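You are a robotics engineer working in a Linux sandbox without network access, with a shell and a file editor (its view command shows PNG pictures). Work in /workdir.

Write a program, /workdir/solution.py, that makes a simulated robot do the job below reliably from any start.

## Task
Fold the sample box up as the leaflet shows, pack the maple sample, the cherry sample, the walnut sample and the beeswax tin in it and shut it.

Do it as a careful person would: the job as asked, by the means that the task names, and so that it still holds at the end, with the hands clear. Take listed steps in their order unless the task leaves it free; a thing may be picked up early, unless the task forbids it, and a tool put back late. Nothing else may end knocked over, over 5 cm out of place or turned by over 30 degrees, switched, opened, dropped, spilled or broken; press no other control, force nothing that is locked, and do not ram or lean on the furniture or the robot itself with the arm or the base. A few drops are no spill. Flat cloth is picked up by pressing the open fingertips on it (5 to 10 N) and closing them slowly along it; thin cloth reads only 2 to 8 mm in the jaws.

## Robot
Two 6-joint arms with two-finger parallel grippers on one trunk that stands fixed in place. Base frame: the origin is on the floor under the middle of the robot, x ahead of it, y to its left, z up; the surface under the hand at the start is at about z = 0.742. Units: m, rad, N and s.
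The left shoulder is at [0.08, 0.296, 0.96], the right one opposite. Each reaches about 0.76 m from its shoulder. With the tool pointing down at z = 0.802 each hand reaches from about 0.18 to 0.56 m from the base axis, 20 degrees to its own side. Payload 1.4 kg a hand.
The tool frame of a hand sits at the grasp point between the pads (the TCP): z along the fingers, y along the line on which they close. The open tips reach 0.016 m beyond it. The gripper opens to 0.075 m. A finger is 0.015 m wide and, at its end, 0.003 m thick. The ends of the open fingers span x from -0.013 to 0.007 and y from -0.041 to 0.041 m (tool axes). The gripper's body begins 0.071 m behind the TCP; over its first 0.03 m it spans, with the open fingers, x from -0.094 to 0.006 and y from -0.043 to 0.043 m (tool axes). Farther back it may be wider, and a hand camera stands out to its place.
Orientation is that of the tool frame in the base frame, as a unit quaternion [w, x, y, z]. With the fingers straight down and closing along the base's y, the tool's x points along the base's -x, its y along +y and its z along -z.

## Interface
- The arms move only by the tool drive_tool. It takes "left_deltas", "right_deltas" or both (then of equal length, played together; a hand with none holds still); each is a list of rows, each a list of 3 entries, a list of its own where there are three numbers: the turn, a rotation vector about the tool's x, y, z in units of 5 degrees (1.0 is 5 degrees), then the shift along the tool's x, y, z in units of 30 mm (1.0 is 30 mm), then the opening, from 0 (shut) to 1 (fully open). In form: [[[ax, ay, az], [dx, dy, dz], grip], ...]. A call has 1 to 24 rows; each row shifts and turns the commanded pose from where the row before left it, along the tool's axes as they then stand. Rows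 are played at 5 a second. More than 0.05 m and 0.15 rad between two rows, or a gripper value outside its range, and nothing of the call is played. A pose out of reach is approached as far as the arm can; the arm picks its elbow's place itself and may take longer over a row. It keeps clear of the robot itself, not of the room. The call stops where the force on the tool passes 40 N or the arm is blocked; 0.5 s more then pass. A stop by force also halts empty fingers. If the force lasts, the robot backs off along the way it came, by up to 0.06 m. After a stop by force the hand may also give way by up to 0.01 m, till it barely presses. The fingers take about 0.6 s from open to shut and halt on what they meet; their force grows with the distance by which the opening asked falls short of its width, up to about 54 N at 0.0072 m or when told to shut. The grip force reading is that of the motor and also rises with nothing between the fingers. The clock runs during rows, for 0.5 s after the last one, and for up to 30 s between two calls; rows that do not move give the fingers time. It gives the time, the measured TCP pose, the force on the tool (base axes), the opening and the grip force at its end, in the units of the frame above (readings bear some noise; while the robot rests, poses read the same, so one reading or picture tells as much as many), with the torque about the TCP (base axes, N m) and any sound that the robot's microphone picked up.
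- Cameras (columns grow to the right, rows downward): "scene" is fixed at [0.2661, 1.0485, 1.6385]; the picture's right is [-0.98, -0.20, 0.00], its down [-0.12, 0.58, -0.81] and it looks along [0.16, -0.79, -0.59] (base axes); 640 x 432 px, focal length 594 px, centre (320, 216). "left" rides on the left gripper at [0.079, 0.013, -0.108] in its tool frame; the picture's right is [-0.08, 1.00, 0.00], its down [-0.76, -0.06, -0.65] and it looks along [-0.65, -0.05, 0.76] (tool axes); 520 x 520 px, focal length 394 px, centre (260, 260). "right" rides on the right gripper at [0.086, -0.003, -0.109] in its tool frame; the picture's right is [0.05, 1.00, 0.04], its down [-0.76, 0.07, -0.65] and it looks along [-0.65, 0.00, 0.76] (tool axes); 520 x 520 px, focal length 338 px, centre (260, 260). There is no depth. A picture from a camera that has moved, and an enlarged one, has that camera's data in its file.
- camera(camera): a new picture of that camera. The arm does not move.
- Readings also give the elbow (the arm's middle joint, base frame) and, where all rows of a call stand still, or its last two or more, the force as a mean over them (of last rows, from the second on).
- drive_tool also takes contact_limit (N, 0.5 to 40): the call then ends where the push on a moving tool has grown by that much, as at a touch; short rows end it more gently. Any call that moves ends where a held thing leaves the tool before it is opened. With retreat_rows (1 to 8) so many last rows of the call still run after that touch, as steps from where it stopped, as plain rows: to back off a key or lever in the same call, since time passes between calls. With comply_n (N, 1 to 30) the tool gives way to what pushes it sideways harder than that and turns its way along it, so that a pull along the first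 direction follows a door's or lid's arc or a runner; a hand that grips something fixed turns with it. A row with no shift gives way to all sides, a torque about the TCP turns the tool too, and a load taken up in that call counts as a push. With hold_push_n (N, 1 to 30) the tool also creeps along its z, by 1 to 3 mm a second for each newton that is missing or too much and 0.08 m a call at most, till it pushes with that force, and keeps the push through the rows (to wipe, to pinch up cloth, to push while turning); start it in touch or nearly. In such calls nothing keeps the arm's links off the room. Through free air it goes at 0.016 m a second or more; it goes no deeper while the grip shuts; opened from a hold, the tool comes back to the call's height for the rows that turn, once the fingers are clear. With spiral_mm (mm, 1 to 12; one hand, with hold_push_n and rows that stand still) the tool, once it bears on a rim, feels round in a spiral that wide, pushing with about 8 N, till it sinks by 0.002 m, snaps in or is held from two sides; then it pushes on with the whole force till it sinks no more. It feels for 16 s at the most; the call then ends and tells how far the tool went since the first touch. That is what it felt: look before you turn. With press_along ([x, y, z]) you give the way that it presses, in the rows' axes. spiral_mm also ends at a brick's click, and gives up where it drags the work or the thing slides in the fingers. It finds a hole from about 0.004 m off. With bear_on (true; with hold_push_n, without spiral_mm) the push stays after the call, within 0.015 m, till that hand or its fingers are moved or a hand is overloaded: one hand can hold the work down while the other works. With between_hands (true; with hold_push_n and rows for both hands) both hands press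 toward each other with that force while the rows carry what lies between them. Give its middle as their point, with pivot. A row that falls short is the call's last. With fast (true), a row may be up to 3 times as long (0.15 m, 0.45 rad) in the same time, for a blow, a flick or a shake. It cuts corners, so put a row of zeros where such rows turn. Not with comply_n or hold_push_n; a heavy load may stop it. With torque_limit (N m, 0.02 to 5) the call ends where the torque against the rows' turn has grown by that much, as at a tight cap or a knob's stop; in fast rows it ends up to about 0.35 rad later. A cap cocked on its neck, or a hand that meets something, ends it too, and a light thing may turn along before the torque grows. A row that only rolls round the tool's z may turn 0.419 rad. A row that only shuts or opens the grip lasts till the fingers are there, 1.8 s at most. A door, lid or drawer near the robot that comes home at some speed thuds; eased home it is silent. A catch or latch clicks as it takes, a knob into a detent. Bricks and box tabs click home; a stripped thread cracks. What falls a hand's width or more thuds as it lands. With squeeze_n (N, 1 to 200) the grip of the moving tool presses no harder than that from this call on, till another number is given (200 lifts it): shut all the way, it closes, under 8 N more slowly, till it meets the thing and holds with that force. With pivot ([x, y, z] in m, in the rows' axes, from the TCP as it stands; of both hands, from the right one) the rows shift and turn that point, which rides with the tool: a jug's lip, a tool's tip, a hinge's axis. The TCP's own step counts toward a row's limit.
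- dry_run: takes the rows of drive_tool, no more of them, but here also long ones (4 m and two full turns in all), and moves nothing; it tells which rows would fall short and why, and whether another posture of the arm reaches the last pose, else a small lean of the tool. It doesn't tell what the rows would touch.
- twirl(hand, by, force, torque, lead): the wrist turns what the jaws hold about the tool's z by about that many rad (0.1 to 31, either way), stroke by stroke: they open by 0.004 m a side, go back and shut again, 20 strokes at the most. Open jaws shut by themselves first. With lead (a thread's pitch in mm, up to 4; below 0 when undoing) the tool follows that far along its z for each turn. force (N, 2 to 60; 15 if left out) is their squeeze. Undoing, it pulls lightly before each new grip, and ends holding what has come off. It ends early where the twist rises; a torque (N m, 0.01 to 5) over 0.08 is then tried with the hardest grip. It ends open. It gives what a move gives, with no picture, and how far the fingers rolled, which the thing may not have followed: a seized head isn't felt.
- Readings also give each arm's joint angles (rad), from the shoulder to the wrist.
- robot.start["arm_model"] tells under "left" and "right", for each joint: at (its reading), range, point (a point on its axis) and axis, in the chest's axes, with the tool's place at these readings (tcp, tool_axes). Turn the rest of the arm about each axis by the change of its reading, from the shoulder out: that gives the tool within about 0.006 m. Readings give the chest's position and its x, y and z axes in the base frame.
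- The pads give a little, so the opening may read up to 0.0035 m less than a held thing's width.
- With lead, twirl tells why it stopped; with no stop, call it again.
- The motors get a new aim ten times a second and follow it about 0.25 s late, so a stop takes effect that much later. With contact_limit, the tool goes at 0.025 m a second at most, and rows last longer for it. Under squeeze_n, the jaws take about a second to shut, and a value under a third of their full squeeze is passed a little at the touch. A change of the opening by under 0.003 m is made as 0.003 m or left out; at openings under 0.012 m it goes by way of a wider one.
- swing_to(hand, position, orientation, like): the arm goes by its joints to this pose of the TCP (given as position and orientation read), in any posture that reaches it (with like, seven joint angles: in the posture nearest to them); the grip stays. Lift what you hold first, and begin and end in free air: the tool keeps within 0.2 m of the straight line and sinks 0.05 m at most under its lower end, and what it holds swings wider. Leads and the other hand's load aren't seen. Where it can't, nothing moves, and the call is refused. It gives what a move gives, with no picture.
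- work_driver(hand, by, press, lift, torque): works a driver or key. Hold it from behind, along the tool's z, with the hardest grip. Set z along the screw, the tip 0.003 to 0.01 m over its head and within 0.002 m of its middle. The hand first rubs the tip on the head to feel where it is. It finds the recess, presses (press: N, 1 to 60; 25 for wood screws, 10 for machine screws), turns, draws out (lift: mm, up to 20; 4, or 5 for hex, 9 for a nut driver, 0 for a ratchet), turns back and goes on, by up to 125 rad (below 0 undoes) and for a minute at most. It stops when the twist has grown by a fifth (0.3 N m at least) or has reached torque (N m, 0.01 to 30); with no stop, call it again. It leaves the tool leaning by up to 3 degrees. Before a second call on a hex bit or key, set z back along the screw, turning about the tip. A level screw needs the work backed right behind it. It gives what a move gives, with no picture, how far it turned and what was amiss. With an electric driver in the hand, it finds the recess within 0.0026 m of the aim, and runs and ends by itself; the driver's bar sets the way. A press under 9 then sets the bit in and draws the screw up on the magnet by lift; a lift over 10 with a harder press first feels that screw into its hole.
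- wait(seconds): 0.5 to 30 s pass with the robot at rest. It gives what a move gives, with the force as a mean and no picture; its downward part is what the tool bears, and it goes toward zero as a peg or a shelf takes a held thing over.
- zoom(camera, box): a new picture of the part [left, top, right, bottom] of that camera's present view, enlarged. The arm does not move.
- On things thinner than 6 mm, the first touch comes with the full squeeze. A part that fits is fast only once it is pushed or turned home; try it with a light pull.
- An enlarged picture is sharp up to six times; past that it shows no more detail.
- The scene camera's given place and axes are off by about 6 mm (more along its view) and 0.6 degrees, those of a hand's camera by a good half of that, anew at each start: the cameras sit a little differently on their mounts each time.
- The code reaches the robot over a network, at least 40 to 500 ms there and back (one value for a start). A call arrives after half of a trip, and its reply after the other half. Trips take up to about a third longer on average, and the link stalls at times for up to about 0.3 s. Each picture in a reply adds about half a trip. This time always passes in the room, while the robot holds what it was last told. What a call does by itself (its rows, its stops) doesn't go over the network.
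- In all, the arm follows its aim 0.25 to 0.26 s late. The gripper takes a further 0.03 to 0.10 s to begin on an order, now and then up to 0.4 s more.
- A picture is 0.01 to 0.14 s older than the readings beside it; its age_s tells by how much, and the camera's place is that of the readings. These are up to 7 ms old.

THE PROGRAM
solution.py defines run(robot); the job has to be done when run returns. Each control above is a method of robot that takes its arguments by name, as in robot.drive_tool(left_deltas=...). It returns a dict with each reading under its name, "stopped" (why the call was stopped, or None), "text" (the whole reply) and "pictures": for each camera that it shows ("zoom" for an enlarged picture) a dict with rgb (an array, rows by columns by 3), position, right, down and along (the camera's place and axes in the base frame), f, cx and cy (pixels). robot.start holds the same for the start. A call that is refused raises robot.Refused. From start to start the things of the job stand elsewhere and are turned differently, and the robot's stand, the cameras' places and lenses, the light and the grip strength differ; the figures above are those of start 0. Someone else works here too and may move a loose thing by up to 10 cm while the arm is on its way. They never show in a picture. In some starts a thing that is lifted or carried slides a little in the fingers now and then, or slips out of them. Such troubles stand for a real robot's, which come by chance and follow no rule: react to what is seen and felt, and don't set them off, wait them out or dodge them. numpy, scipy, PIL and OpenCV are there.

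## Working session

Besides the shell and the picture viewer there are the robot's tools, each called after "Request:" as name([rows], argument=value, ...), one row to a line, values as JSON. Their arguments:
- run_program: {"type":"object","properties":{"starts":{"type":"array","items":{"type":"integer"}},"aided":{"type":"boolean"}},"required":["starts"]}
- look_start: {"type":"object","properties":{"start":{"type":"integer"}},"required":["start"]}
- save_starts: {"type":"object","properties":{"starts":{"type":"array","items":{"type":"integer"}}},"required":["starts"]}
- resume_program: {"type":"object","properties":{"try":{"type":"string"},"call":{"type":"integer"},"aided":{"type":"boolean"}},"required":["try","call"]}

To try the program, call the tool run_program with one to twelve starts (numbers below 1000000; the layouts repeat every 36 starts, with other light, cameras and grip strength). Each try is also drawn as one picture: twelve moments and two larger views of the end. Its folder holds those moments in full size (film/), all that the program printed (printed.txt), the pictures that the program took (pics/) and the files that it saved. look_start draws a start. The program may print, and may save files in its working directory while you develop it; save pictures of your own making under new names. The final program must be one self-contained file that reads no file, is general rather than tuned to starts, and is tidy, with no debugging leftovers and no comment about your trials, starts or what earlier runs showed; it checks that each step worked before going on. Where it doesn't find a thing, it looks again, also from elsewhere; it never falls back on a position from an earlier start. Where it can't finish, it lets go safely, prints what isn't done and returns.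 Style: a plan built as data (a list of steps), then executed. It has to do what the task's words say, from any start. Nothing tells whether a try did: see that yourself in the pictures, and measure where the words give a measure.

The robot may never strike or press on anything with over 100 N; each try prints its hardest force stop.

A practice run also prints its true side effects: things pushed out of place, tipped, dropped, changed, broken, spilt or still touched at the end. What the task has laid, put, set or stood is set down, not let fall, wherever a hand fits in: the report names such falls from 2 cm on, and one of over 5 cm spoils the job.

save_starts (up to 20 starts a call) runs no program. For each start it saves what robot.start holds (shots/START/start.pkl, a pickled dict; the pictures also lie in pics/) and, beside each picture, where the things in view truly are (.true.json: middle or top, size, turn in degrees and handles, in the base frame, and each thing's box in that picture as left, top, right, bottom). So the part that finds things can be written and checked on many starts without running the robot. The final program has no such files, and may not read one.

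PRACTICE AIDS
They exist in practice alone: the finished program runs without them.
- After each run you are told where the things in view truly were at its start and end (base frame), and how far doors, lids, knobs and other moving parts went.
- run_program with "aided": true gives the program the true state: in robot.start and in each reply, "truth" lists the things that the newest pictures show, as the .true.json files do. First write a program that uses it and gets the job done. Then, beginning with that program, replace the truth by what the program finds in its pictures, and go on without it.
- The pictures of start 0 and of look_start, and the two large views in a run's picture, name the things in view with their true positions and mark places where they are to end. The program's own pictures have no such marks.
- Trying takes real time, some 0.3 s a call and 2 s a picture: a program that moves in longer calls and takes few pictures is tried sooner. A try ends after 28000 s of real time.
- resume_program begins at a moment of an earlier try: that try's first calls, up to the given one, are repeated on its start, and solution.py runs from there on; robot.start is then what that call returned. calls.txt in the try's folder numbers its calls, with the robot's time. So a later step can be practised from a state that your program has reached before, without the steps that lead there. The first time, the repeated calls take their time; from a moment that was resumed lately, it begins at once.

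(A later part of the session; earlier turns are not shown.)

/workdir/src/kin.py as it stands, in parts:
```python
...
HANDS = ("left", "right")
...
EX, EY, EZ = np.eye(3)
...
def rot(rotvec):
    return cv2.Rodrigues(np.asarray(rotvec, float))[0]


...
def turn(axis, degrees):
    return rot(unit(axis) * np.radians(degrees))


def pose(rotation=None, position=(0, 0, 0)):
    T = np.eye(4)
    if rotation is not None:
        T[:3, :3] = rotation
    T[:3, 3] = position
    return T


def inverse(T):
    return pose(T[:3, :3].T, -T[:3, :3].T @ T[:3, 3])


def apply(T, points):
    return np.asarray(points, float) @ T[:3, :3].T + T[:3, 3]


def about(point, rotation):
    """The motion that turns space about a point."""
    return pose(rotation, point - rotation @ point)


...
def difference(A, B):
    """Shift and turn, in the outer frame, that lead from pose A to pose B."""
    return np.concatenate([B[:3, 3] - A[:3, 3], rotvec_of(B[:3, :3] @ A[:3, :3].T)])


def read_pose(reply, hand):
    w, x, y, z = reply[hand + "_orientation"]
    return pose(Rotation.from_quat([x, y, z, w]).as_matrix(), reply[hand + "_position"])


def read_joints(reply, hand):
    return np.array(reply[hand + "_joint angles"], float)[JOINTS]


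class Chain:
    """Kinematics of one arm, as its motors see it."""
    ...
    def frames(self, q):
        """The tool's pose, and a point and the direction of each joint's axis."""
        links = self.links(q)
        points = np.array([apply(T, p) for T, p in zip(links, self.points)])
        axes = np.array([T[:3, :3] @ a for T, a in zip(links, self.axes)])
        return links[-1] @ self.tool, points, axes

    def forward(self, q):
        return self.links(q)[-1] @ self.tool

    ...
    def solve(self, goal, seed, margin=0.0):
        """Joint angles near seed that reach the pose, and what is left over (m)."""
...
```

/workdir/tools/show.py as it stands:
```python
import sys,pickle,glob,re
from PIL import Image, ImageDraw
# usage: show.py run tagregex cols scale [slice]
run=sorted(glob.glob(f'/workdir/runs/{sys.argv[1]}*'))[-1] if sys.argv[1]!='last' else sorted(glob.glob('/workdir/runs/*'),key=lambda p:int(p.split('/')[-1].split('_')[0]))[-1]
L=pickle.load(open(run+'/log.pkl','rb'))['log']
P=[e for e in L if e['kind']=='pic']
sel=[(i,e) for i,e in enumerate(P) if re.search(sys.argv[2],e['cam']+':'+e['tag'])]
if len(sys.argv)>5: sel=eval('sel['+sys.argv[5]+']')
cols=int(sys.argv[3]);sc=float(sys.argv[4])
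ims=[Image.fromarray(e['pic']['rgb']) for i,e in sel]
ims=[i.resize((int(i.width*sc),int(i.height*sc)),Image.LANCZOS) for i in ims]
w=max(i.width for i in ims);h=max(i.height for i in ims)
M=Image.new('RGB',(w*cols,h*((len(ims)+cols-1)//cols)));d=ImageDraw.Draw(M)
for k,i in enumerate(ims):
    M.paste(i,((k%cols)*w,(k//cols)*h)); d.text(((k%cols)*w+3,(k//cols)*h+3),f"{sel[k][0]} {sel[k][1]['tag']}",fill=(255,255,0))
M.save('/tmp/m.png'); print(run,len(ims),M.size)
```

View /tmp/m.png

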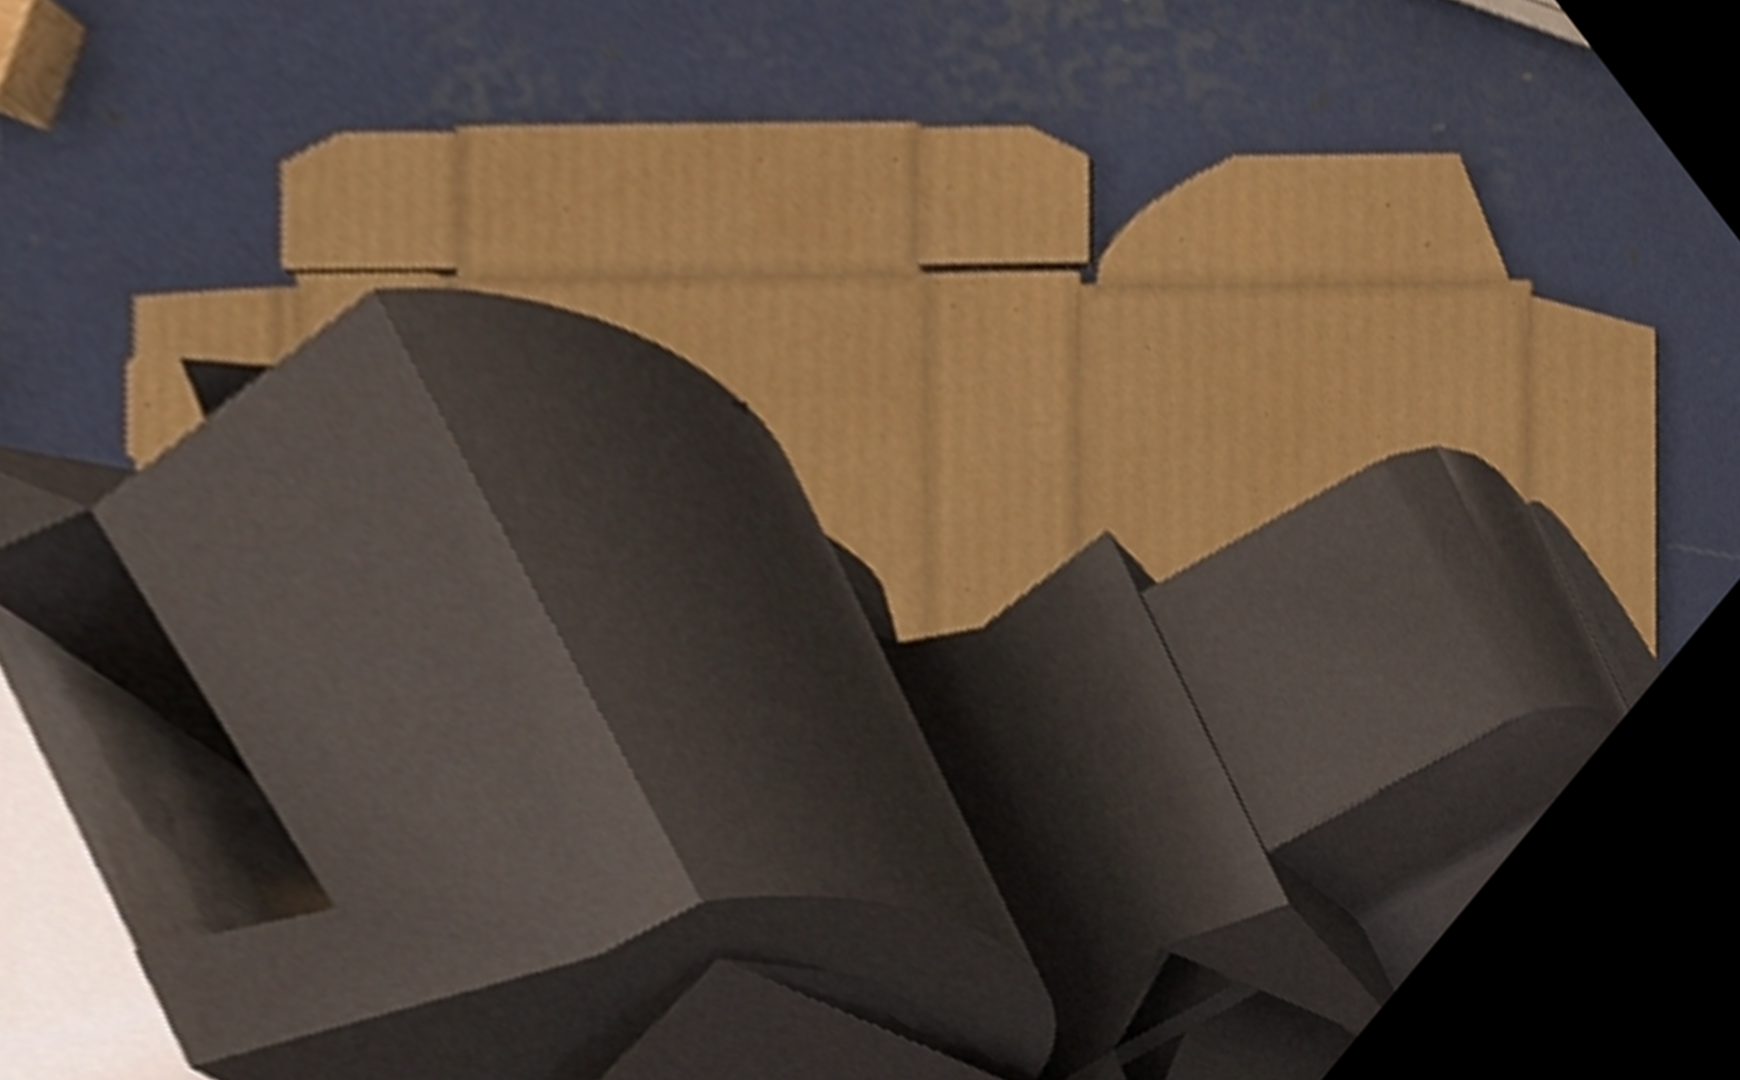

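```bash
cd /workdir; cat > /tmp/b.py <<'E'
import json,pickle,numpy as np,cv2
from scipy.optimize import least_squares
from scipy.spatial.transform import Rotation as Ro
from scipy.ndimage import map_coordinates
half=[(0,-187.5),(36,-187.5),(37,-189.5),(69,-189.5),(70,-187.5),(91,-187.5),(93,-139.5),(93,-132.5),(96.5,-132.5),(96.5,-79),(98.5,-79),(98.5,-137),(136,-137),(145.7,-117),(145.7,-78),(147.5,-78),(147.5,78),(145.7,78),(145.7,116),(136,135.5),(98.5,135.5),(98.5,79),(96.5,79),(96.5,132.5),(92,132.5),(92,139),(103,143),(115,153),(126,167),(135,186),(135,262),(92,278),(92,285.5),(88,285.5),(77,328),(0,328)]
half=np.array(half)/1000
out=np.vstack([half,half[::-1]*[-1,1]])
ims=[]
for f in ['014']:
    p=json.load(open(f'runs/003_start2/pics/{f}_zoom.json')); rgb=cv2.imread(f'runs/003_start2/pics/{f}_zoom.png')[...,::-1].astype(float)
    C=np.array([p['right'],p['down'],p['along']])
    def proj(x,uv):
        R=Ro.from_rotvec([x[3],x[4],0]).as_matrix()@Ro.from_rotvec([0,0,np.radians(-159.2)+x[5]]).as_matrix()
        P=(np.concatenate([uv,0*uv[...,:1]],-1)@R.T+[0.441,-0.019,0.7388]+x[:3]-p['position'])@C.T
        return P[...,:2]/P[...,2:]*p['f']+[p['cx']-.5,p['cy']-.5]
    pts=[];nr=[];ids=[]
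    for i,(a,b) in enumerate(zip(out[:-1],out[1:])):
        l=np.linalg.norm(b-a)
        if l<0.008: continue
        d=(b-a)/l
        for t in np.arange(0.003,l-0.002,0.002): pts.append(a+d*t);nr.append([d[1],-d[0]]);ids.append(i)
    pts=np.array(pts);nr=np.array(nr);ids=np.array(ids)
    x=np.zeros(6); x[0]=-0.004;x[1]=0.0
    for rng in (0.016,0.01,0.005,0.003,0.003):
        ts=np.linspace(-rng,rng,61)
        q=proj(x,pts[:,None]+nr[:,None]*ts[:,None])
        v=map_coordinates(rgb[...,0],[q[...,1],q[...,0]],order=3)
        g=-np.gradient(v,axis=1); k=g.argmax(1); obs=q[np.arange(len(k)),k]
        n=proj(x,pts+nr*1e-3)-proj(x,pts); tt=proj(x,pts+nr[:,::-1]*[1,-1]*1e-3)-proj(x,pts); nn=tt[:,::-1]*[1,-1]; nn/=(nn*n).sum(1)[:,None]
        r=least_squares(lambda x:((obs-proj(x,pts))*nn).sum(1),x,loss='cauchy',f_scale=rng*150); x=r.x
    print(x)
    N=len(out)-1
    for i in range(len(half)-1):
        if (ids==i).any():
            a=r.fun[ids==i];b=r.fun[ids==N-1-i][::-1]
            print(half[i]*1000,half[i+1]*1000,np.round([np.median(a[:len(a)//2]),np.median(a[len(a)//2:]),np.median(b[:len(a)//2]),np.median(b[len(a)//2:])],1))
    S=3200
    vv,uu=np.meshgrid(np.arange(-0.2,0.34,1/S),np.arange(-0.16,0.16,1/S))
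    q=proj(x,np.stack([uu,vv],-1))
    im=cv2.remap(rgb.astype('u1'),q[...,0].astype('f'),q[...,1].astype('f'),cv2.INTER_CUBIC)
    cv2.polylines(im,[((out[:len(half),::-1]+[0.2,0.16])*S*16).astype(np.int32)],False,(255,0,0),1,cv2.LINE_AA,4)
    cv2.imwrite('/tmp/m.png',im[...,::-1])
E
python3 /tmp/b.py
```

```text
[-0.00095954 -0.00231591 -0.00837308 -0.0076626  -0.00243355  0.00235875]
[   0.  -187.5] [  36.  -187.5] [-0.2 -0.2 -0.3 -0.3]
[  37.  -189.5] [  69.  -189.5] [0.8 0.7 0.8 0.8]
[  70.  -187.5] [  91.  -187.5] [-0.2 -0.2 -0.3 -0.3]
[  91.  -187.5] [  93.  -139.5] [ 0.   0.5 -0.   0.3]
[  96.5 -132.5] [ 96.5 -79. ] [1.5 1.4 1.2 1.2]
[ 98.5 -79. ] [  98.5 -137. ] [-1.1 -1.  -1.  -1.1]
[  98.5 -137. ] [ 136. -137.] [0.4 0.3 0.3 0.3]
[ 136. -137.] [ 145.7 -117. ] [-0.5 -0.2 -0.4 -0.2]
[ 145.7 -117. ] [145.7 -78. ] [-0.2 -0.2 -0.2 -0.3]
[147.5 -78. ] [147.5  78. ] [-0.1 -0.  -0.1 -0.1]
[145.7  78. ] [145.7 116. ] [-0.1 -0.2 -0.3 -0.1]
[145.7 116. ] [136.  135.5] [0.1 0.2 0.2 0.1]
[136.  135.5] [ 98.5 135.5] [1.2 1.2 1.2 1.2]
[ 98.5 135.5] [98.5 79. ] [-1.1 -1.1 -0.9 -0.7]
[96.5 79. ] [ 96.5 132.5] [0.2 0.2 0.1 0.2]
[ 92. 139.] [103. 143.] [0.9 1.4 0.7 1.1]
[103. 143.] [115. 153.] [1.2 0.8 1.4 1.3]
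[115. 153.] [126. 167.] [ 0.7 -0.1  0.5 -0.3]
[126. 167.] [135. 186.] [-0.4 -0.2 -0.4 -0.1]
[135. 186.] [135. 262.] [0.  0.1 0.1 0.1]
[135. 262.] [ 92. 278.] [0.1 0.7 0.2 0.7]
[ 88.  285.5] [ 77. 328.] [-0.7 -1.1 -0.8 -1.1]
[ 77. 328.] [  0. 328.] [-0.2 -0.1 -0.  -0.1]
```

View /tmp/m.png

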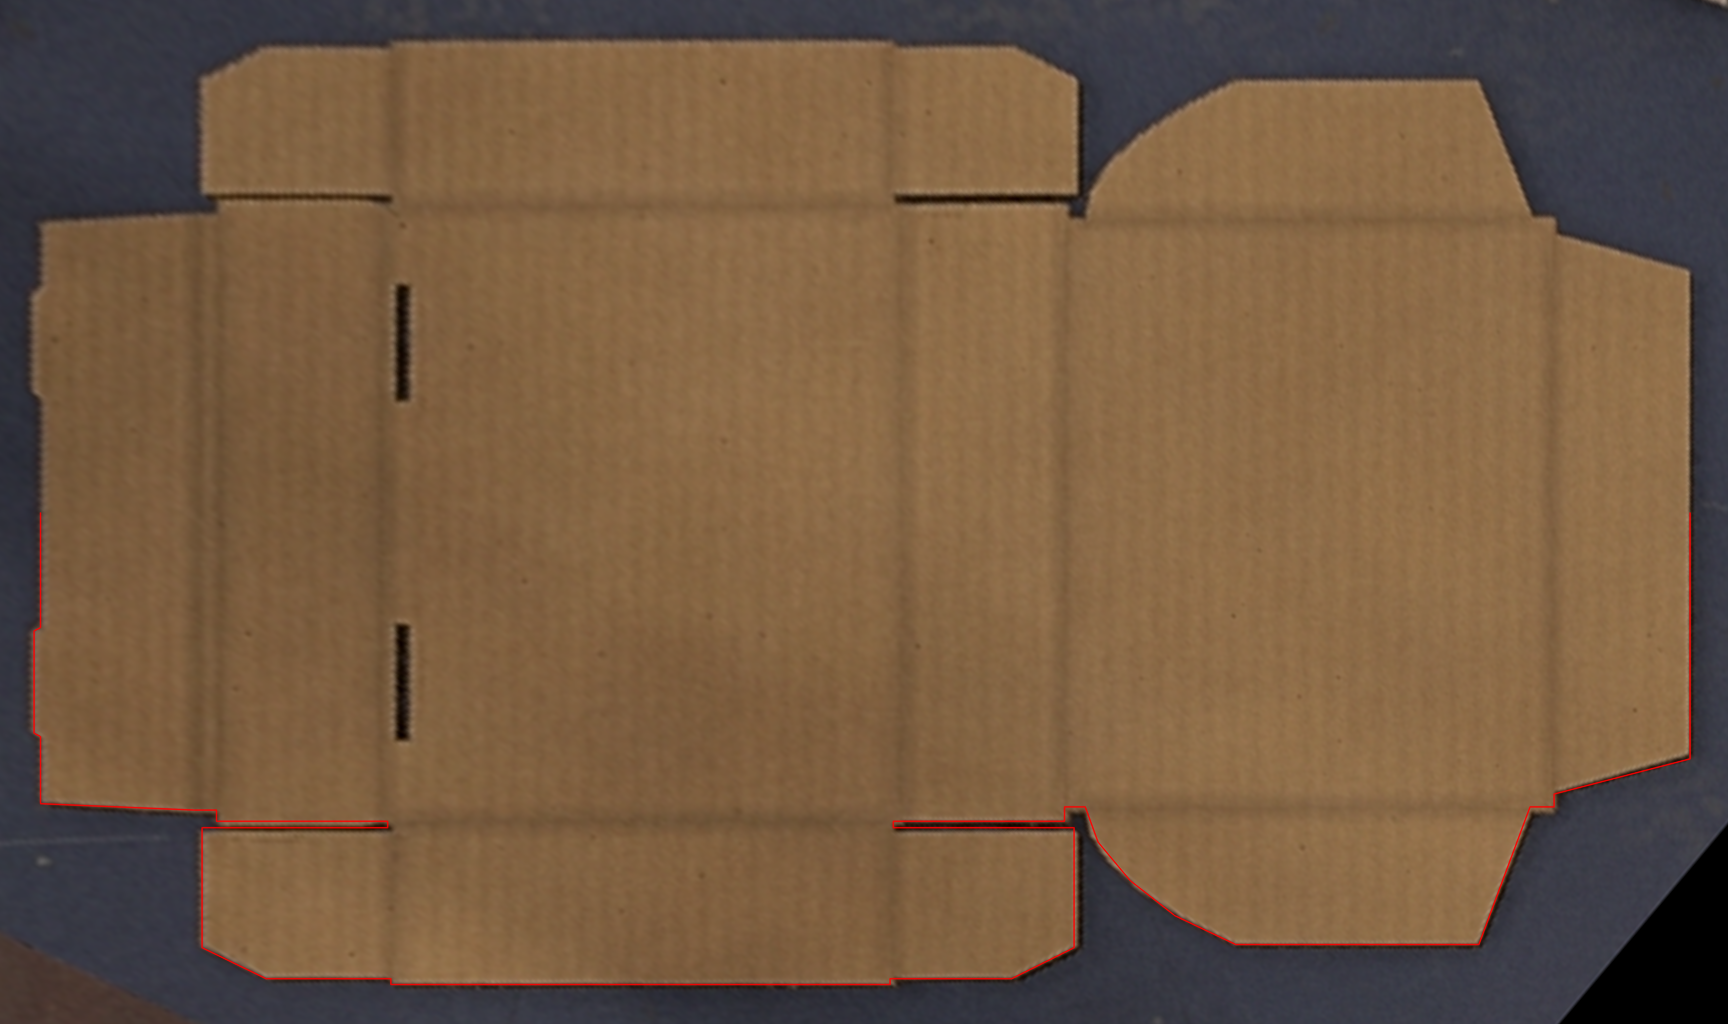

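```bash
cd /workdir; cat > tools/calfit.py <<'E'
import sys,pickle; sys.path.insert(0,'/workdir/src')
from kin import *
from scipy.ndimage import map_coordinates
half=[(0,-187.3),(35,-187.3),(38,-190.3),(68,-190.3),(71,-187.3),(91,-187.3),(93.5,-139.5),(93.5,-132.5),(99.5,-132.5),(99.5,-137),(135.5,-137),(145.5,-117),(145.5,-78),(147.5,-78),(147.5,78),(145.5,78),(145.5,117),(135.5,137),(99.5,137),(92,138.5),(103,142),(115,151.5),(126,167),(135,186),(135,262),(92,278.7),(92,285.5),(87.5,285.5),(76,328),(0,328)]
half=np.array(half)/1000
out=np.vstack([half,half[::-1]*[-1,1]])
pts=[];nr=[]
for a,b in zip(out[:-1],out[1:]):
    l=np.linalg.norm(b-a)
    if l<0.015: continue
    d=(b-a)/l
    for t in np.arange(0.003,l-0.002,0.002): pts.append(np.r_[a+d*t,0]);nr.append([d[1],-d[0],0])
pts=np.array(pts);nr=np.array(nr)
def fit(p,B):
    C=pose(Rotation.from_matrix(np.array([p['right'],p['down'],p['along']]).T).as_matrix(),p['position'])
    rgb=p['rgb'].astype(float); ch=cv2.GaussianBlur(rgb[...,0]-rgb[...,2],(0,0),0.7); R=cv2.GaussianBlur(rgb[...,0],(0,0),0.7)
    def proj(T,P):
        Q=apply(T,P); return Q[...,:2]/np.maximum(Q[...,2:],0.02)*p['f']+[p['cx']-.5,p['cy']-.5]
    T=inverse(C)@B
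    for rng in (0.03,0.03,0.02,0.012,0.006,0.003,0.003):
        ts=np.linspace(-rng,rng,61)
        q=proj(T,pts[:,None]+nr[:,None]*ts[:,None])
        v=map_coordinates(R if rng<0.005 else ch,[q[...,1],q[...,0]],order=1 if rng>0.005 else 3,mode='nearest')
        g=-np.gradient(v,axis=1); k=g.argmax(1); i=np.arange(len(k)); obs=q[i,k]
        qo=proj(T,pts+nr*(ts[k]+0.007)[:,None]); qi=proj(T,pts+nr*(ts[k]-0.004)[:,None])
        ok=(map_coordinates(ch,qo.T[::-1],order=1)<-5)&(map_coordinates(ch,qi.T[::-1],order=1)>25)&(k>1)&(k<59)
        if ok.sum()<60: return None
        tt=proj(T,pts+np.cross(EZ,nr)*1e-3)-proj(T,pts); nn=tt[:,::-1]*[1,-1]; nn/=np.linalg.norm(nn,axis=1)[:,None]
        f=lambda x:np.r_[((obs-proj(pose(rot(x[3:]),x[:3])@T,pts))*nn).sum(1)[ok],x[:3]*(rng>0.005)*500]
        r=least_squares(f,np.zeros(6),loss='cauchy',f_scale=rng*150); T=pose(rot(r.x[3:]),r.x[:3])@T
    cov=np.linalg.inv(r.jac.T@r.jac+1e-6*np.eye(6))
    good=np.abs(r.fun[:-3])<1
    return dict(C=C,true=B@inverse(T),n=ok.sum(),med=np.median(np.abs(r.fun)),sd=np.sqrt(np.diag(cov))[:3].max(),pts=pts[ok][good],obs=(obs[ok][good]-[p['cx']-.5,p['cy']-.5])/p['f'],nn=nn[ok][good],f=p['f'])
if __name__=='__main__':
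    np.set_printoptions(precision=1,suppress=True,linewidth=200)
    D=pickle.load(open(sys.argv[1]+'/log.pkl','rb'));L=D['log']
    B=pose(turn(EZ,-159.2),[0.441,-0.019,0.7388])
    res=[]
    for j,e in enumerate(L):
        if e['kind']=='pic' and e['tag']=='cal':
            r=fit(e['pic'],B)
            if r is None: print('fail');continue
            h=e['cam']; d=difference(r['C'],r['true']); q=read_joints(e['r'],h); Tr=read_pose(e['r'],h); ch=Chain(D['start'],h)
            print(h[0],r['n'],round(r['med'],2),round(r['sd']*1000,1),d[:3]*1000,np.degrees(d[3:]),np.degrees(q),difference(ch.forward(q),Tr)[:3]*1000,difference(e['cmd'][h],Tr)[:3]*1000)
            r.update(h=h,q=q,Tr=Tr,qprev=read_joints(L[j-3]['r'],h),force=e['r'][h+'_mean force']); res.append(r)
    pickle.dump((D['start'],res),open('/tmp/cal.pkl','wb'))
E
python3 tools/calfit.py runs/005_start2
```

```text
r 311 0.06 0.5 [-15.9   4.6  -1.6] [ 1.5 -2.9 -4.7] [ 22.4  34.9  80.9  64.   76.3 -12.3] [0.1 0.1 0.3] [-0.5 -0.9 -1.8]
r 250 0.13 1.4 [-6.1 -3.9  3.1] [-0.5 -2.  -3.8] [-7.2 57.6 59.5 75.3 55.3 67.1] [-0.6  0.3 -0.5] [0.8 0.5 2.2]
r 433 0.1 0.6 [-7.4  9.1  8.8] [ 4.7 -2.4 -3.9] [ 32.7 -10.9 147.6  10.4  95.5  53.2] [-0.3 -0.7 -0.4] [ 1.5 -0.1  0.8]
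r 482 0.11 0.7 [-20.4  -2.4  -0.1] [ 2.3 -4.  -4.7] [ 16.9  30.8  69.9  76.3  93.6 -64.6] [-0.1  0.1  0.1] [-0.5  0.9  1. ]
r 256 0.06 4.6 [-5.4  4.6  7.1] [ 3.  -1.9 -4.3] [ 28.2  15.5 104.2  39.7  78.6  52.4] [-0.1  0.1  0.5] [ 1.5 -1.9 -1.7]
r 244 0.08 2.0 [-5.8  7.3  2.9] [ 2.2 -3.1 -4.8] [29.3 36.8 81.  58.8 85.2 55. ] [ 0.1 -0.4  0. ] [ 0.3 -0.7  1.9]
r 229 0.08 4.7 [-13.6   3.3  -3.9] [ 3.1 -2.6 -4.7] [34.6 44.9 57.5 73.5 89.7 -7.4] [ 0.5 -0.5  0.5] [ 1.1 -0.3  2.6]
r 273 0.09 0.9 [-21.1   3.9  -3.9] [ 2.9 -3.4 -4.7] [ 34.2  42.8  66.6  68.2  93.7 -27.5] [-0.1 -0.   0.1] [-0.8  2.3 -1.9]
r 236 0.08 2.8 [-7.   7.6  2. ] [ 2.  -3.3 -4.5] [26.9 44.  63.4 71.1 85.8 55.3] [ 0.2 -0.1 -0.1] [-0.4  0.2  0.7]
r 129 0.12 5.0 [12.  37.1  5.5] [-5.   2.6 -4.1] [ 27.3   1.6 115.1  47.5  89.3 -89.9] [ 0.   0.2 -0. ] [ 1.3  0.2 -0.8]
r 333 0.12 2.4 [ 1.8  2.9 10.8] [ 2.2 -1.9 -4.8] [32.7 28.9 79.3 63.4 81.4 94.7] [0.2 0.  0.2] [ 1.4 -2.   0.8]
fail
r 389 0.1 0.5 [-9.7 -2.1  2. ] [-0.2 -1.  -3.1] [-20.3  28.7 114.9  44.8  36.6  12.5] [-0.3 -0.3 -0.1] [ 1.1  0.  -0.4]
r 279 0.15 1.3 [-16.5   4.6  -5.8] [ 2.1 -4.2 -5. ] [19.7 34.8 72.9 72.1 89.3 -8.2] [-0.3 -0.  -0.2] [ 0.5 -0.4  0.8]
r 314 0.13 1.0 [-21.3  -3.9  -3.7] [ 4.9 -2.7 -4.4] [ 48.   20.  108.8  40.5 109.5 -50.4] [-0.2 -0.   0. ] [ 0.3 -0.5 -0.9]
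r 221 0.11 1.6 [-12.5   9.1  -3.5] [ 2.7 -3.5 -4.6] [30.8 32.9 83.4 59.4 91.4 21.3] [ 0.1 -0.6  0.1] [-0.1 -0.9  0.7]
r 435 0.13 1.1 [-18.9  -6.2   3.6] [ 2.  -3.7 -4.7] [ 15.5  40.6  57.8  80.4  91.  -85.1] [-0.2 -0.4  0. ] [-0.4  0.9 -0.1]
r 385 0.11 0.7 [-11.4   8.1  -1.3] [ 3.9 -3.5 -4.2] [ 23.   -3.3 122.9  37.   93.2   9.8] [-0.4 -0.2 -0.5] [ 1.   0.4 -0.9]
r 276 0.07 2.7 [-14.2 -11.8   5.6] [ 4.3 -1.5 -4.5] [  47.    23.    78.8   61.9   96.5 -101.1] [ 0.2 -0.6  0.3] [ 0.2 -0.7  1.5]
r 257 0.07 1.3 [-18.    2.8  -3.2] [ 2.1 -3.  -4.7] [ 33.3  52.8  52.9  77.   83.9 -20. ] [ 0.1 -0.4  0.1] [0.  0.7 1.8]
r 337 0.1 0.6 [-15.8   0.3   0.1] [ 1.8 -2.5 -4.3] [  7.4  24.1  95.3  49.5  70.4 -43.7] [ 0.1 -0.4 -0.3] [ 0.7  1.6 -1.9]
r 385 0.1 0.9 [-6.9  4.7  6.3] [ 3.1 -2.5 -4.3] [ 21.6   1.5 126.5  28.2  78.3  51. ] [-0.2 -0.1  0.2] [ 1.3  1.4 -0.2]
r 379 0.11 1.3 [-0.9  3.5 10.2] [ 2.7 -3.2 -4.8] [25.  13.4 89.2 66.9 89.3 90. ] [-0.2 -0.1  0.2] [-0.9 -0.1  0.1]
r 353 0.07 0.8 [-11.5   8.4  -3.1] [ 2.2 -3.9 -4.7] [23.3 28.8 80.5 69.8 89.8 22.3] [-0.1 -0.5  0.2] [-0.7  1.5  1.5]
r 222 0.06 2.1 [-12.6  -2.2  -2.3] [ 2.  -1.7 -4.4] [ 31.   57.2  44.4  74.4  74.5 -52.1] [ 0.  -0.4  0.1] [ 0.6 -0.9  2.8]
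r 241 0.12 1.9 [-15.7 -10.2   3.9] [ 3.  -2.5 -5. ] [ 36.6  31.6  87.1  57.6  87.8 -89.2] [ 0.1 -0.5  0.3] [ 0.2  0.3 -1.7]
r 332 0.09 0.8 [-1.7 11.6  0.8] [ 2.8 -3.6 -4.7] [39.3 55.7 45.6 82.7 98.6 79.2] [-0.1 -0.2  0.2] [0.5 0.6 2.3]
r 136 0.09 4.7 [-5.2 -1.2 14.8] [ 3.2 -1.5 -3.8] [ 29.7  19.9 115.   16.7  76.5 106. ] [-0.6  0.1 -0.7] [-0.2  2.2 -1.2]
l 365 0.1 0.7 [-3.7  2.3 -1.3] [-0.3 -1.6  0.1] [ 26.3  59.8  39.8  81.1  55.2 -31.3] [-0.1 -0.1 -0. ] [-0.8  0.6  1.6]
l 273 0.1 1.3 [ 0.7 -2.4  1.9] [-0.5 -0.2  0.2] [30.6 51.1 57.4 70.4 85.2 98.8] [ 0.4 -0.4  0.2] [-0.3  0.2 -2.6]
l 421 0.07 0.6 [-4.7 -1.4 -2.3] [ 0.2 -0.7 -0.2] [48.2 35.8 79.9 45.7 95.2 22.9] [ 0.4 -0.6  0.7] [-0.6  0.  -2.3]
l 336 0.15 1.1 [-0.   1.  -1.6] [-0.3 -0.5 -0.4] [ 51.1  70.   18.   73.   97.1 -93.8] [-0.3 -0.4  0.3] [0.4 0.8 1.6]
l 441 0.11 1.8 [-3.2 -0.5 -2.5] [-0.2 -0.6 -0.4] [  57.    52.1   40.4   66.8  110.2 -100. ] [-0.1 -0.2 -0.2] [ 0.8 -1.  -3.7]
l 476 0.15 0.8 [-3.9 -2.3  1.5] [-0.3 -0.8 -0.9] [  49.5   19.9  106.9   21.7  106.2 -100.4] [-0.3 -0.2 -0.3] [-0.6 -0.5 -2.2]
l 559 0.11 0.6 [-5.6 -0.8  2.1] [-0.1 -1.4 -0.5] [  8.8  10.9 117.   31.8  52.   27.3] [-0.  -0.3 -0.1] [-0.3 -1.3 -1.6]
l 361 0.09 0.6 [-4.9 -1.8 -1.9] [ 0.2 -0.5 -0.5] [ 49.3  39.   82.7  28.5  96.9 106.2] [-0.5 -0.  -0. ] [-1.   0.8  1.1]
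l 393 0.13 0.6 [-6.3 -1.6  0. ] [ 0.3 -1.  -0.7] [ 36.3  18.  122.3   0.4  79.9  57.9] [-0.  -0.7  0.7] [-1.  -1.5 -1.7]
l 432 0.09 0.8 [-4.9 -1.1 -1.3] [ 0.  -0.9 -0. ] [44.1 31.  81.9 52.8 88.6  7.9] [ 0.3 -0.2  0.4] [-0.4  0.9  1.8]
l 369 0.11 0.8 [-5.5 -3.   0.1] [-0.  -0.6 -0.5] [41.1 44.8 68.2 50.2 85.2 94.5] [-0.2 -0.2 -0.2] [-3.3 -0.7  1.4]
l 341 0.1 1.2 [-2.1 -1.5  6.8] [-0.7 -0.6 -0.5] [ 17.4  11.9 121.   31.   67.7  96. ] [-0.1  0.2 -0.2] [-0.9 -0.2 -1.5]
l 551 0.09 0.9 [-5.9 -3.5 -1.5] [-0.3 -1.   0.1] [ 44.1  33.7  64.1  81.2  97.3 -35. ] [ 0.3  0.2 -0.1] [-0.4 -0.4  1.4]
l 587 0.12 0.3 [-4.9 -4.3 -3.2] [ 0.2 -0.4 -0.1] [ 57.1  24.7  97.7  43.5 110.3  55.2] [0.4 0.3 0. ] [-0.2  1.2 -1.6]
l 422 0.12 0.5 [-5.7 -5.2 -1.5] [-0.2 -0.8 -0.2] [36.4 45.8 52.9 81.1 89.8 54.8] [-0.1  0.1 -0.8] [-0.8 -1.  -0.2]
l 393 0.09 0.9 [-3.8 -0.1 -0.9] [-0.2 -0.9 -0.3] [ 51.2  32.6  72.8  52.2  98.2 -65.2] [0.3 0.1 0.1] [-0.4  0.8 -2. ]
l 309 0.13 1.8 [-3.7 -5.2  1.1] [-0.5 -0.4 -0.2] [ 37.9  44.   63.7  71.4  95.5 105.6] [-0.  -0.3  0.4] [-1.7 -1.3  1.7]
l 470 0.1 0.5 [-5.5 -3.8 -4.5] [ 0.3 -0.6  0.1] [ 59.9  31.   89.1  48.6 112.4  19.4] [-0.5 -0.3 -0.2] [-0.4  0.2 -1.9]
l 472 0.11 0.9 [-5.  -0.3  1.2] [-0.4 -1.  -0.3] [29.4 58.  43.8 77.1 57.5 80.2] [ 0.2 -0.2  0.2] [-0.8 -0.3  2.1]
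l 385 0.13 1.0 [-4.  -0.4 -0.3] [-0.  -0.7 -0.3] [38.2 48.  64.3 50.7 75.5 92.2] [-0.  -0.6 -0.1] [-0.8  0.5 -2.5]
l 483 0.1 0.5 [-4.3 -4.3 -7.3] [ 0.4 -0.2 -0.2] [ 64.7  51.4  47.3  68.  106.   98.1] [ 0.2 -0.4  0.4] [-0.6 -0.8  2.8]
l 578 0.12 0.5 [-7.6 -5.7 -2.5] [ 0.  -0.7 -0.2] [ 49.8  23.3  83.   64.  109.3   7.4] [-0.  -0.6  0.2] [-2.2 -1.8 -1.9]
l 374 0.11 0.6 [-6.8 -4.6 -2. ] [ 0.1 -0.6 -0.5] [45.5 41.3 68.  52.2 95.  93.2] [0.2 0.  0.2] [-2.1 -0.9  3.3]
l 583 0.11 1.0 [-3.7 -3.6  2.7] [-0.7 -0.8 -0.6] [ 39.4   9.5  95.9  56.3 100.8 -99.9] [ 0.1  0.1 -0.3] [-1.8 -1.1 -1.5]
l 424 0.07 0.7 [-5.  -3.1 -4.2] [ 0.3 -0.8 -0.1] [53.2 42.  59.8 63.7 90.9 43.8] [ 0.2 -0.2 -0.4] [0.3 1.  2.3]
l 520 0.15 0.5 [-6.6 -5.6 -1.8] [ 0.  -0.7 -0.3] [40.8 34.5 70.7 67.  90.1 65.5] [-0.1 -0.1  0.5] [-2.   0.6 -2.3]
l 350 0.12 0.9 [-2.4  1.9 -3. ] [-0.2 -0.4 -0.2] [ 62.2  49.6  75.6  44.  129.2 -77.7] [ 0.   0.1 -0.2] [-0.4 -0.4  3.4]
l 460 0.14 0.9 [-4.2 -3.1 -0.7] [-0.4 -0.9 -0.4] [ 48.4  32.9  68.   67.2  92.8 -70.8] [ 0.6  0.2 -0.4] [-1.5 -0.7 -3.2]
```

```bash
cd /workdir; cat > /tmp/c.py <<'E'
import sys,pickle; sys.path.insert(0,'/workdir/src')
from kin import *
np.set_printoptions(precision=2,suppress=True,linewidth=200)
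start,res=pickle.load(open('/tmp/cal.pkl','rb'))
B=pose(turn(EZ,-159.2),[0.441,-0.019,0.7388])
def grav(ch,q):
    T,P,A=ch.frames(q)
    coms=[(P[1]+P[2])/2,(P[2]+P[3])/2,(P[3]+P[4])/2,P[5],apply(T,[-0.04,0,-0.09])]; m=[1.4,1.0,0.45,0.4,0.7]
    return np.array([sum(np.cross(c-P[j],[0,0,-9.8*mm])@A[j] for k,(c,mm) in enumerate(zip(coms,m)) if k+1>=j) for j in range(6)])
for h in HANDS:
    ch=Chain(start,h); R=[r for r in res if r['h']==h and r['n']>140]
    for r in R:
        r['q2']=ch.solve(r['Tr'],r['q'])[0]; r['g']=grav(ch,r['q']); r['M']=inverse(r['Tr'])@r['C']
    M=R[0]['M']; qm=np.mean([r['q'] for r in R],0)
    for name,use in [('off+mount',[0,1]),('+grav',[0,1,2]),('+dir',[0,1,2,3]),('+scale',[0,1,2,4]),('+base',[0,1,2,5]),('+sign g',[0,1,2,6]),('+base+sg',[0,1,2,5,6]),('all',range(7))]:
        mask=np.zeros((7,6),bool); mask[list(use)]=1
        def cam(X,r):
            q=r['q2']; dq=X[0]+X[2]*r['g']+X[3]*np.sign(r['q']-r['qprev'])+X[4]*(q-qm)+X[6]*np.tanh(r['g']/0.05)
            return pose(rot(X[5,3:]),X[5,:3])@ch.forward(q+dq)@inverse(r['Tr'])@r['C']@pose(rot(X[1,3:]),X[1,:3])
        def f(x):
            X=np.zeros((7,6));X[mask]=x;o=[]
            for r in R:
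                Q=apply(inverse(cam(X,r))@B,r['pts'][::6]); o.append(((Q[:,:2]/Q[:,2:]-r['obs'][::6])*r['nn'][::6]).sum(1)*r['f'])
            return np.r_[np.concatenate(o),x*20]
        s=least_squares(f,np.zeros(mask.sum()),loss='soft_l1'); X=np.zeros((7,6));X[mask]=s.x
        e=np.array([difference(cam(X,r)@inverse(M),r['true']@inverse(M)) for r in R if r['sd']<0.0012])
        print(h,name,'px',np.sqrt(np.mean(s.fun**2)).round(2),'tcp mm',e[:,:3].std(0)*1000,np.degrees(e[:,3:].std(0)))
        if name in('+grav','all'):
            for i in use: print('     ',['off','mount','grav','dir','scale','base','sg'][i],X[i]*(np.r_[1000,1000,1000,57.3,57.3,57.3] if i in(1,5) else 57.3))
E
python3 /tmp/c.py
```

```text
left off+mount px 1.64 tcp mm [2.21 2.43 1.52] [0.38 0.29 0.25]
left +grav px 1.49 tcp mm [1.73 2.31 1.4 ] [0.32 0.25 0.15]
      off [-0.34 -0.66  0.39 -1.14 -0.9  -0.83]
      mount [-3.06 -1.83 -5.39 -0.3   0.51  0.12]
      grav [ 0.    0.08  0.    0.3  -0.11 11.66]
left +dir px 1.1 tcp mm [1.52 2.18 1.4 ] [0.34 0.26 0.14]
left +scale px 1.34 tcp mm [2.17 1.97 1.59] [0.38 0.27 0.2 ]
left +base px 0.87 tcp mm [1.05 1.23 0.59] [0.15 0.21 0.14]
left +sign g px 1.44 tcp mm [1.69 2.23 1.42] [0.32 0.24 0.15]
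left +base+sg px 0.85 tcp mm [1.09 1.24 0.6 ] [0.14 0.21 0.15]
left all px 0.32 tcp mm [0.52 0.51 0.39] [0.07 0.13 0.04]
      off [-0.38  0.68 -0.17 -0.78 -1.08 -0.73]
      mount [-2.37 -0.15 -2.31  0.13  0.47 -0.09]
      grav [-0.    0.06  0.04  0.22  0.75  0.04]
      dir [-0.13 -0.02  0.01  0.01 -0.01 -0.  ]
      scale [-0.15 -0.48 -0.31 -0.33 -0.06  0.02]
      base [26.05 -2.06 -0.66 -0.07 -1.96 -0.03]
      sg [-0.    0.68 -0.17 -0.46  0.09  0.34]
right off+mount px 3.08 tcp mm [4.15 4.77 1.67] [0.75 0.56 0.31]
right +grav px 1.36 tcp mm [2.76 2.38 1.15] [0.34 0.48 0.14]
      off [-0.32 -4.84  3.31 -4.42 -0.77  3.41]
      mount [ 3.28  1.23 -8.29 -0.35 -0.76  0.6 ]
      grav [0.   0.27 0.04 0.26 1.67 5.99]
right +dir px 1.19 tcp mm [2.46 2.14 1.08] [0.32 0.37 0.13]
right +scale px 1.07 tcp mm [1.98 2.14 1.22] [0.32 0.38 0.25]
right +base px 0.73 tcp mm [0.81 1.46 0.77] [0.14 0.09 0.13]
right +sign g px 1.34 tcp mm [2.72 2.42 1.24] [0.34 0.48 0.14]
right +base+sg px 0.7 tcp mm [0.81 1.35 0.78] [0.13 0.09 0.13]
right all px 0.38 tcp mm [0.36 0.71 0.54] [0.08 0.07 0.07]
      off [-0.18  0.31  0.28 -4.18 -0.6   3.92]
      mount [ 1.71  0.18 -3.83 -0.16 -0.44  0.41]
      grav [ 0.   -0.06  0.04  0.28  0.1   0.02]
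      dir [-0.15 -0.02 -0.02 -0.   -0.04 -0.05]
      scale [ 0.04  0.64 -0.41 -0.38 -0.33 -0.02]
      base [ 1.48 -1.79 -0.37  0.1  -0.93 -0.16]
      sg [-0.    0.31  0.28  0.08  0.11 -0.27]
```

```bash
cd /workdir; cat > /tmp/c2.py <<'E'
exec(open('/tmp/c.py').read().split('for h in HANDS')[0])
import copy
for h in HANDS:
    ch=Chain(start,h); R=[r for r in res if r['h']==h and r['n']>140]
    # linearised: per picture twist columns
    for r in R:
        r['q2']=ch.solve(r['Tr'],r['q'])[0]; r['g']=grav(ch,r['q']); r['M']=inverse(r['Tr'])@r['C']
    qm=np.mean([r['q'] for r in R],0)
    names=['off','mount','grav','dir','scale','base','sg','len','sin','cos']
    def cam(X,r):
        q=r['q2']; dq=X[0]+X[2]*r['g']+X[3]*np.sign(r['q']-r['qprev'])+X[4]*(q-qm)+X[6]*np.tanh(r['g']/0.05)+X[8]*np.sin(2*q)+X[9]*np.cos(2*q)
        T,P,A=ch.frames(q+dq); P=np.vstack([P,T[:3,3]]); T=T.copy(); T[:3,3]+=X[7]@np.diff(P,axis=0)
        return pose(None,X[5,:3])@about(ch.points[0],rot(X[5,3:]))@T@r['M']@pose(rot(X[1,3:]),X[1,:3])
    def f(x):
        X=x.reshape(-1,6);o=[]
        for r in R:
            Q=apply(inverse(cam(X,r))@B,r['pts'][::6]); o.append(((Q[:,:2]/Q[:,2:]-r['obs'][::6])*r['nn'][::6]).sum(1)*r['f'])
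        return np.concatenate(o)
    s=least_squares(lambda x:np.r_[f(x),x*30],np.zeros(60)); x0=s.x; J=s.jac[:-60]; y=J@x0-s.fun[:-60]
    use=list(range(12))
    def sol(use):
        A=J[:,use]; x=np.linalg.solve(A.T@A+100*np.eye(len(use)),A.T@y); return x,np.sqrt(np.mean((A@x-y)**2))
    print(h,sol(use)[1])
    for k in range(9):
        best=min((sol(use+[i])[1],i) for i in range(60) if i not in use); use.append(best[1]); print('  +',names[best[1]//6],best[1]%6,round(best[0],3), sol(use)[0][12:]*1000)
    print(sol(use)[0][:12]*1000)
E
python3 /tmp/c2.py
```

```text
left 1.6384479702439148
  + base 4 1.149 [-30.19]
  + dir 0 0.725 [-27.73  -2.34]
  + base 0 0.562 [-31.49  -2.42  -4.44]
  + sg 4 0.503 [-33.38  -2.46  -4.03   1.65]
  + grav 2 0.475 [-32.56  -2.5   -4.39   1.76   2.17]
  + cos 0 0.437 [-31.73  -2.23  -4.8    2.36   2.65   2.58]
  + sin 4 0.41 [-34.25  -2.14  -4.55   1.31   3.13   3.18   3.71]
  + grav 3 0.38 [-35.13  -2.09  -5.74   1.17   2.26   3.3    5.33   4.06]
  + sin 1 0.36 [-34.69  -2.11  -5.72   1.14   1.35   3.34   6.16   5.94   2.7 ]
[ -5.04  36.   -17.76 -18.84 -18.78  63.18   7.7   -1.26  -2.82  -1.24 -34.24  59.93]
right 3.0317375848256316
  + scale 2 1.444 [-18.86]
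  + base 0 1.145 [-11.02  -8.45]
  + scale 3 0.958 [-18.15 -10.89 -19.51]
  + dir 0 0.814 [-16.95 -11.54 -18.18  -2.13]
  + sg 4 0.716 [-18.8  -11.46 -21.98  -2.06   2.72]
  + len 0 0.638 [ -20.06  -10.15  -24.95   -2.12    2.38 -128.99]
  + base 4 0.542 [ -15.62  -11.78  -19.85   -2.06    2.52 -147.47   -9.3 ]
  + base 1 0.469 [ -11.32  -12.6   -14.45   -2.29    2.58 -111.11  -10.64   -2.77]
  + sg 3 0.44 [-10.1  -13.32 -12.78  -2.43   2.77 -90.64 -11.64  -3.04   1.01]
[ -5.55  -1.14   4.93 -65.51 -10.39 105.64  -2.99   0.73  -6.15  -4.5   15.   -21.87]
```

```bash
cd /workdir; cat > /tmp/d.py <<'E'
import sys,pickle; sys.path.insert(0,'/workdir/src')
from kin import *
tiles=[]
for s in range(0,6):
  d=pickle.load(open(f'shots/{s}/start.pkl','rb'))
  row=[]
  for h in HANDS:
    p=d['pictures'][h]; T=read_pose(d,h)
    C=pose(np.array([p['right'],p['down'],p['along']]).T,p['position']); M=inverse(C)@T
    print(s,h,inverse(M)[:3,3].round(4),p['f'])
    for sg in (-1,1):
        S=4000
        zz,xx=np.meshgrid(np.arange(0.025,-0.035,-1/S),np.arange(-0.04,0.02,1/S),indexing='ij')
        Q=apply(M,np.stack([xx,0*xx+sg*0.0375,zz],-1)); q=Q[...,:2]/Q[...,2:]*p['f']+259.5
        Q=apply(M,[0,sg*0.0375,0.005]); c=Q[:2]/Q[2]*p['f']+259.5
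        k=3.5
        A=np.array([[k,0,130-k*c[0]],[0,k,110-k*c[1]]])
        im=cv2.warpAffine(p['rgb'],A,(260,260),flags=cv2.INTER_CUBIC); im=((im/255.)**0.6*255).astype('u1')
        for P in [(0,0,0),(0.004,0,0.016),(-0.004,0,0.016),(0.004,0.003,0.016)]:
            Q=apply(M,np.array(P)*[1,sg,1]+[0,sg*0.0375,0]); u=A@np.r_[Q[:2]/Q[2]*p['f']+259.5,1]; cv2.circle(im,tuple(u.round().astype(int)),2,(255,0,0),-1)
        row.append(im)
  tiles.append(np.hstack(row))
cv2.imwrite('/tmp/m.png',np.vstack(tiles[:4])[...,::-1])
E
python3 /tmp/d.py;  cp /tmp/m.png /tmp/m2.png; python3 tools/show.py 005 fingers 2 1.3
```

```text
0 left [ 0.0796  0.0129 -0.1087] 394.3
0 right [ 0.0849 -0.0034 -0.1094] 338.5
1 left [ 0.0842  0.0085 -0.1108] 312.8
1 right [ 0.0833 -0.0101 -0.1054] 347.0
2 left [ 0.0884  0.0058 -0.1095] 325.6
2 right [ 0.0858 -0.0037 -0.1075] 378.8
3 left [ 0.0867  0.0021 -0.1098] 352.3
3 right [ 0.0766 -0.0075 -0.1057] 377.0
4 left [ 0.0858  0.0108 -0.1055] 321.7
4 right [ 0.0889 -0.0111 -0.1103] 328.8
5 left [ 0.0828  0.0065 -0.11  ] 382.3
5 right [ 0.0826 -0.0042 -0.1094] 345.1
/workdir/runs/005_start2 2 (1352, 676)
```

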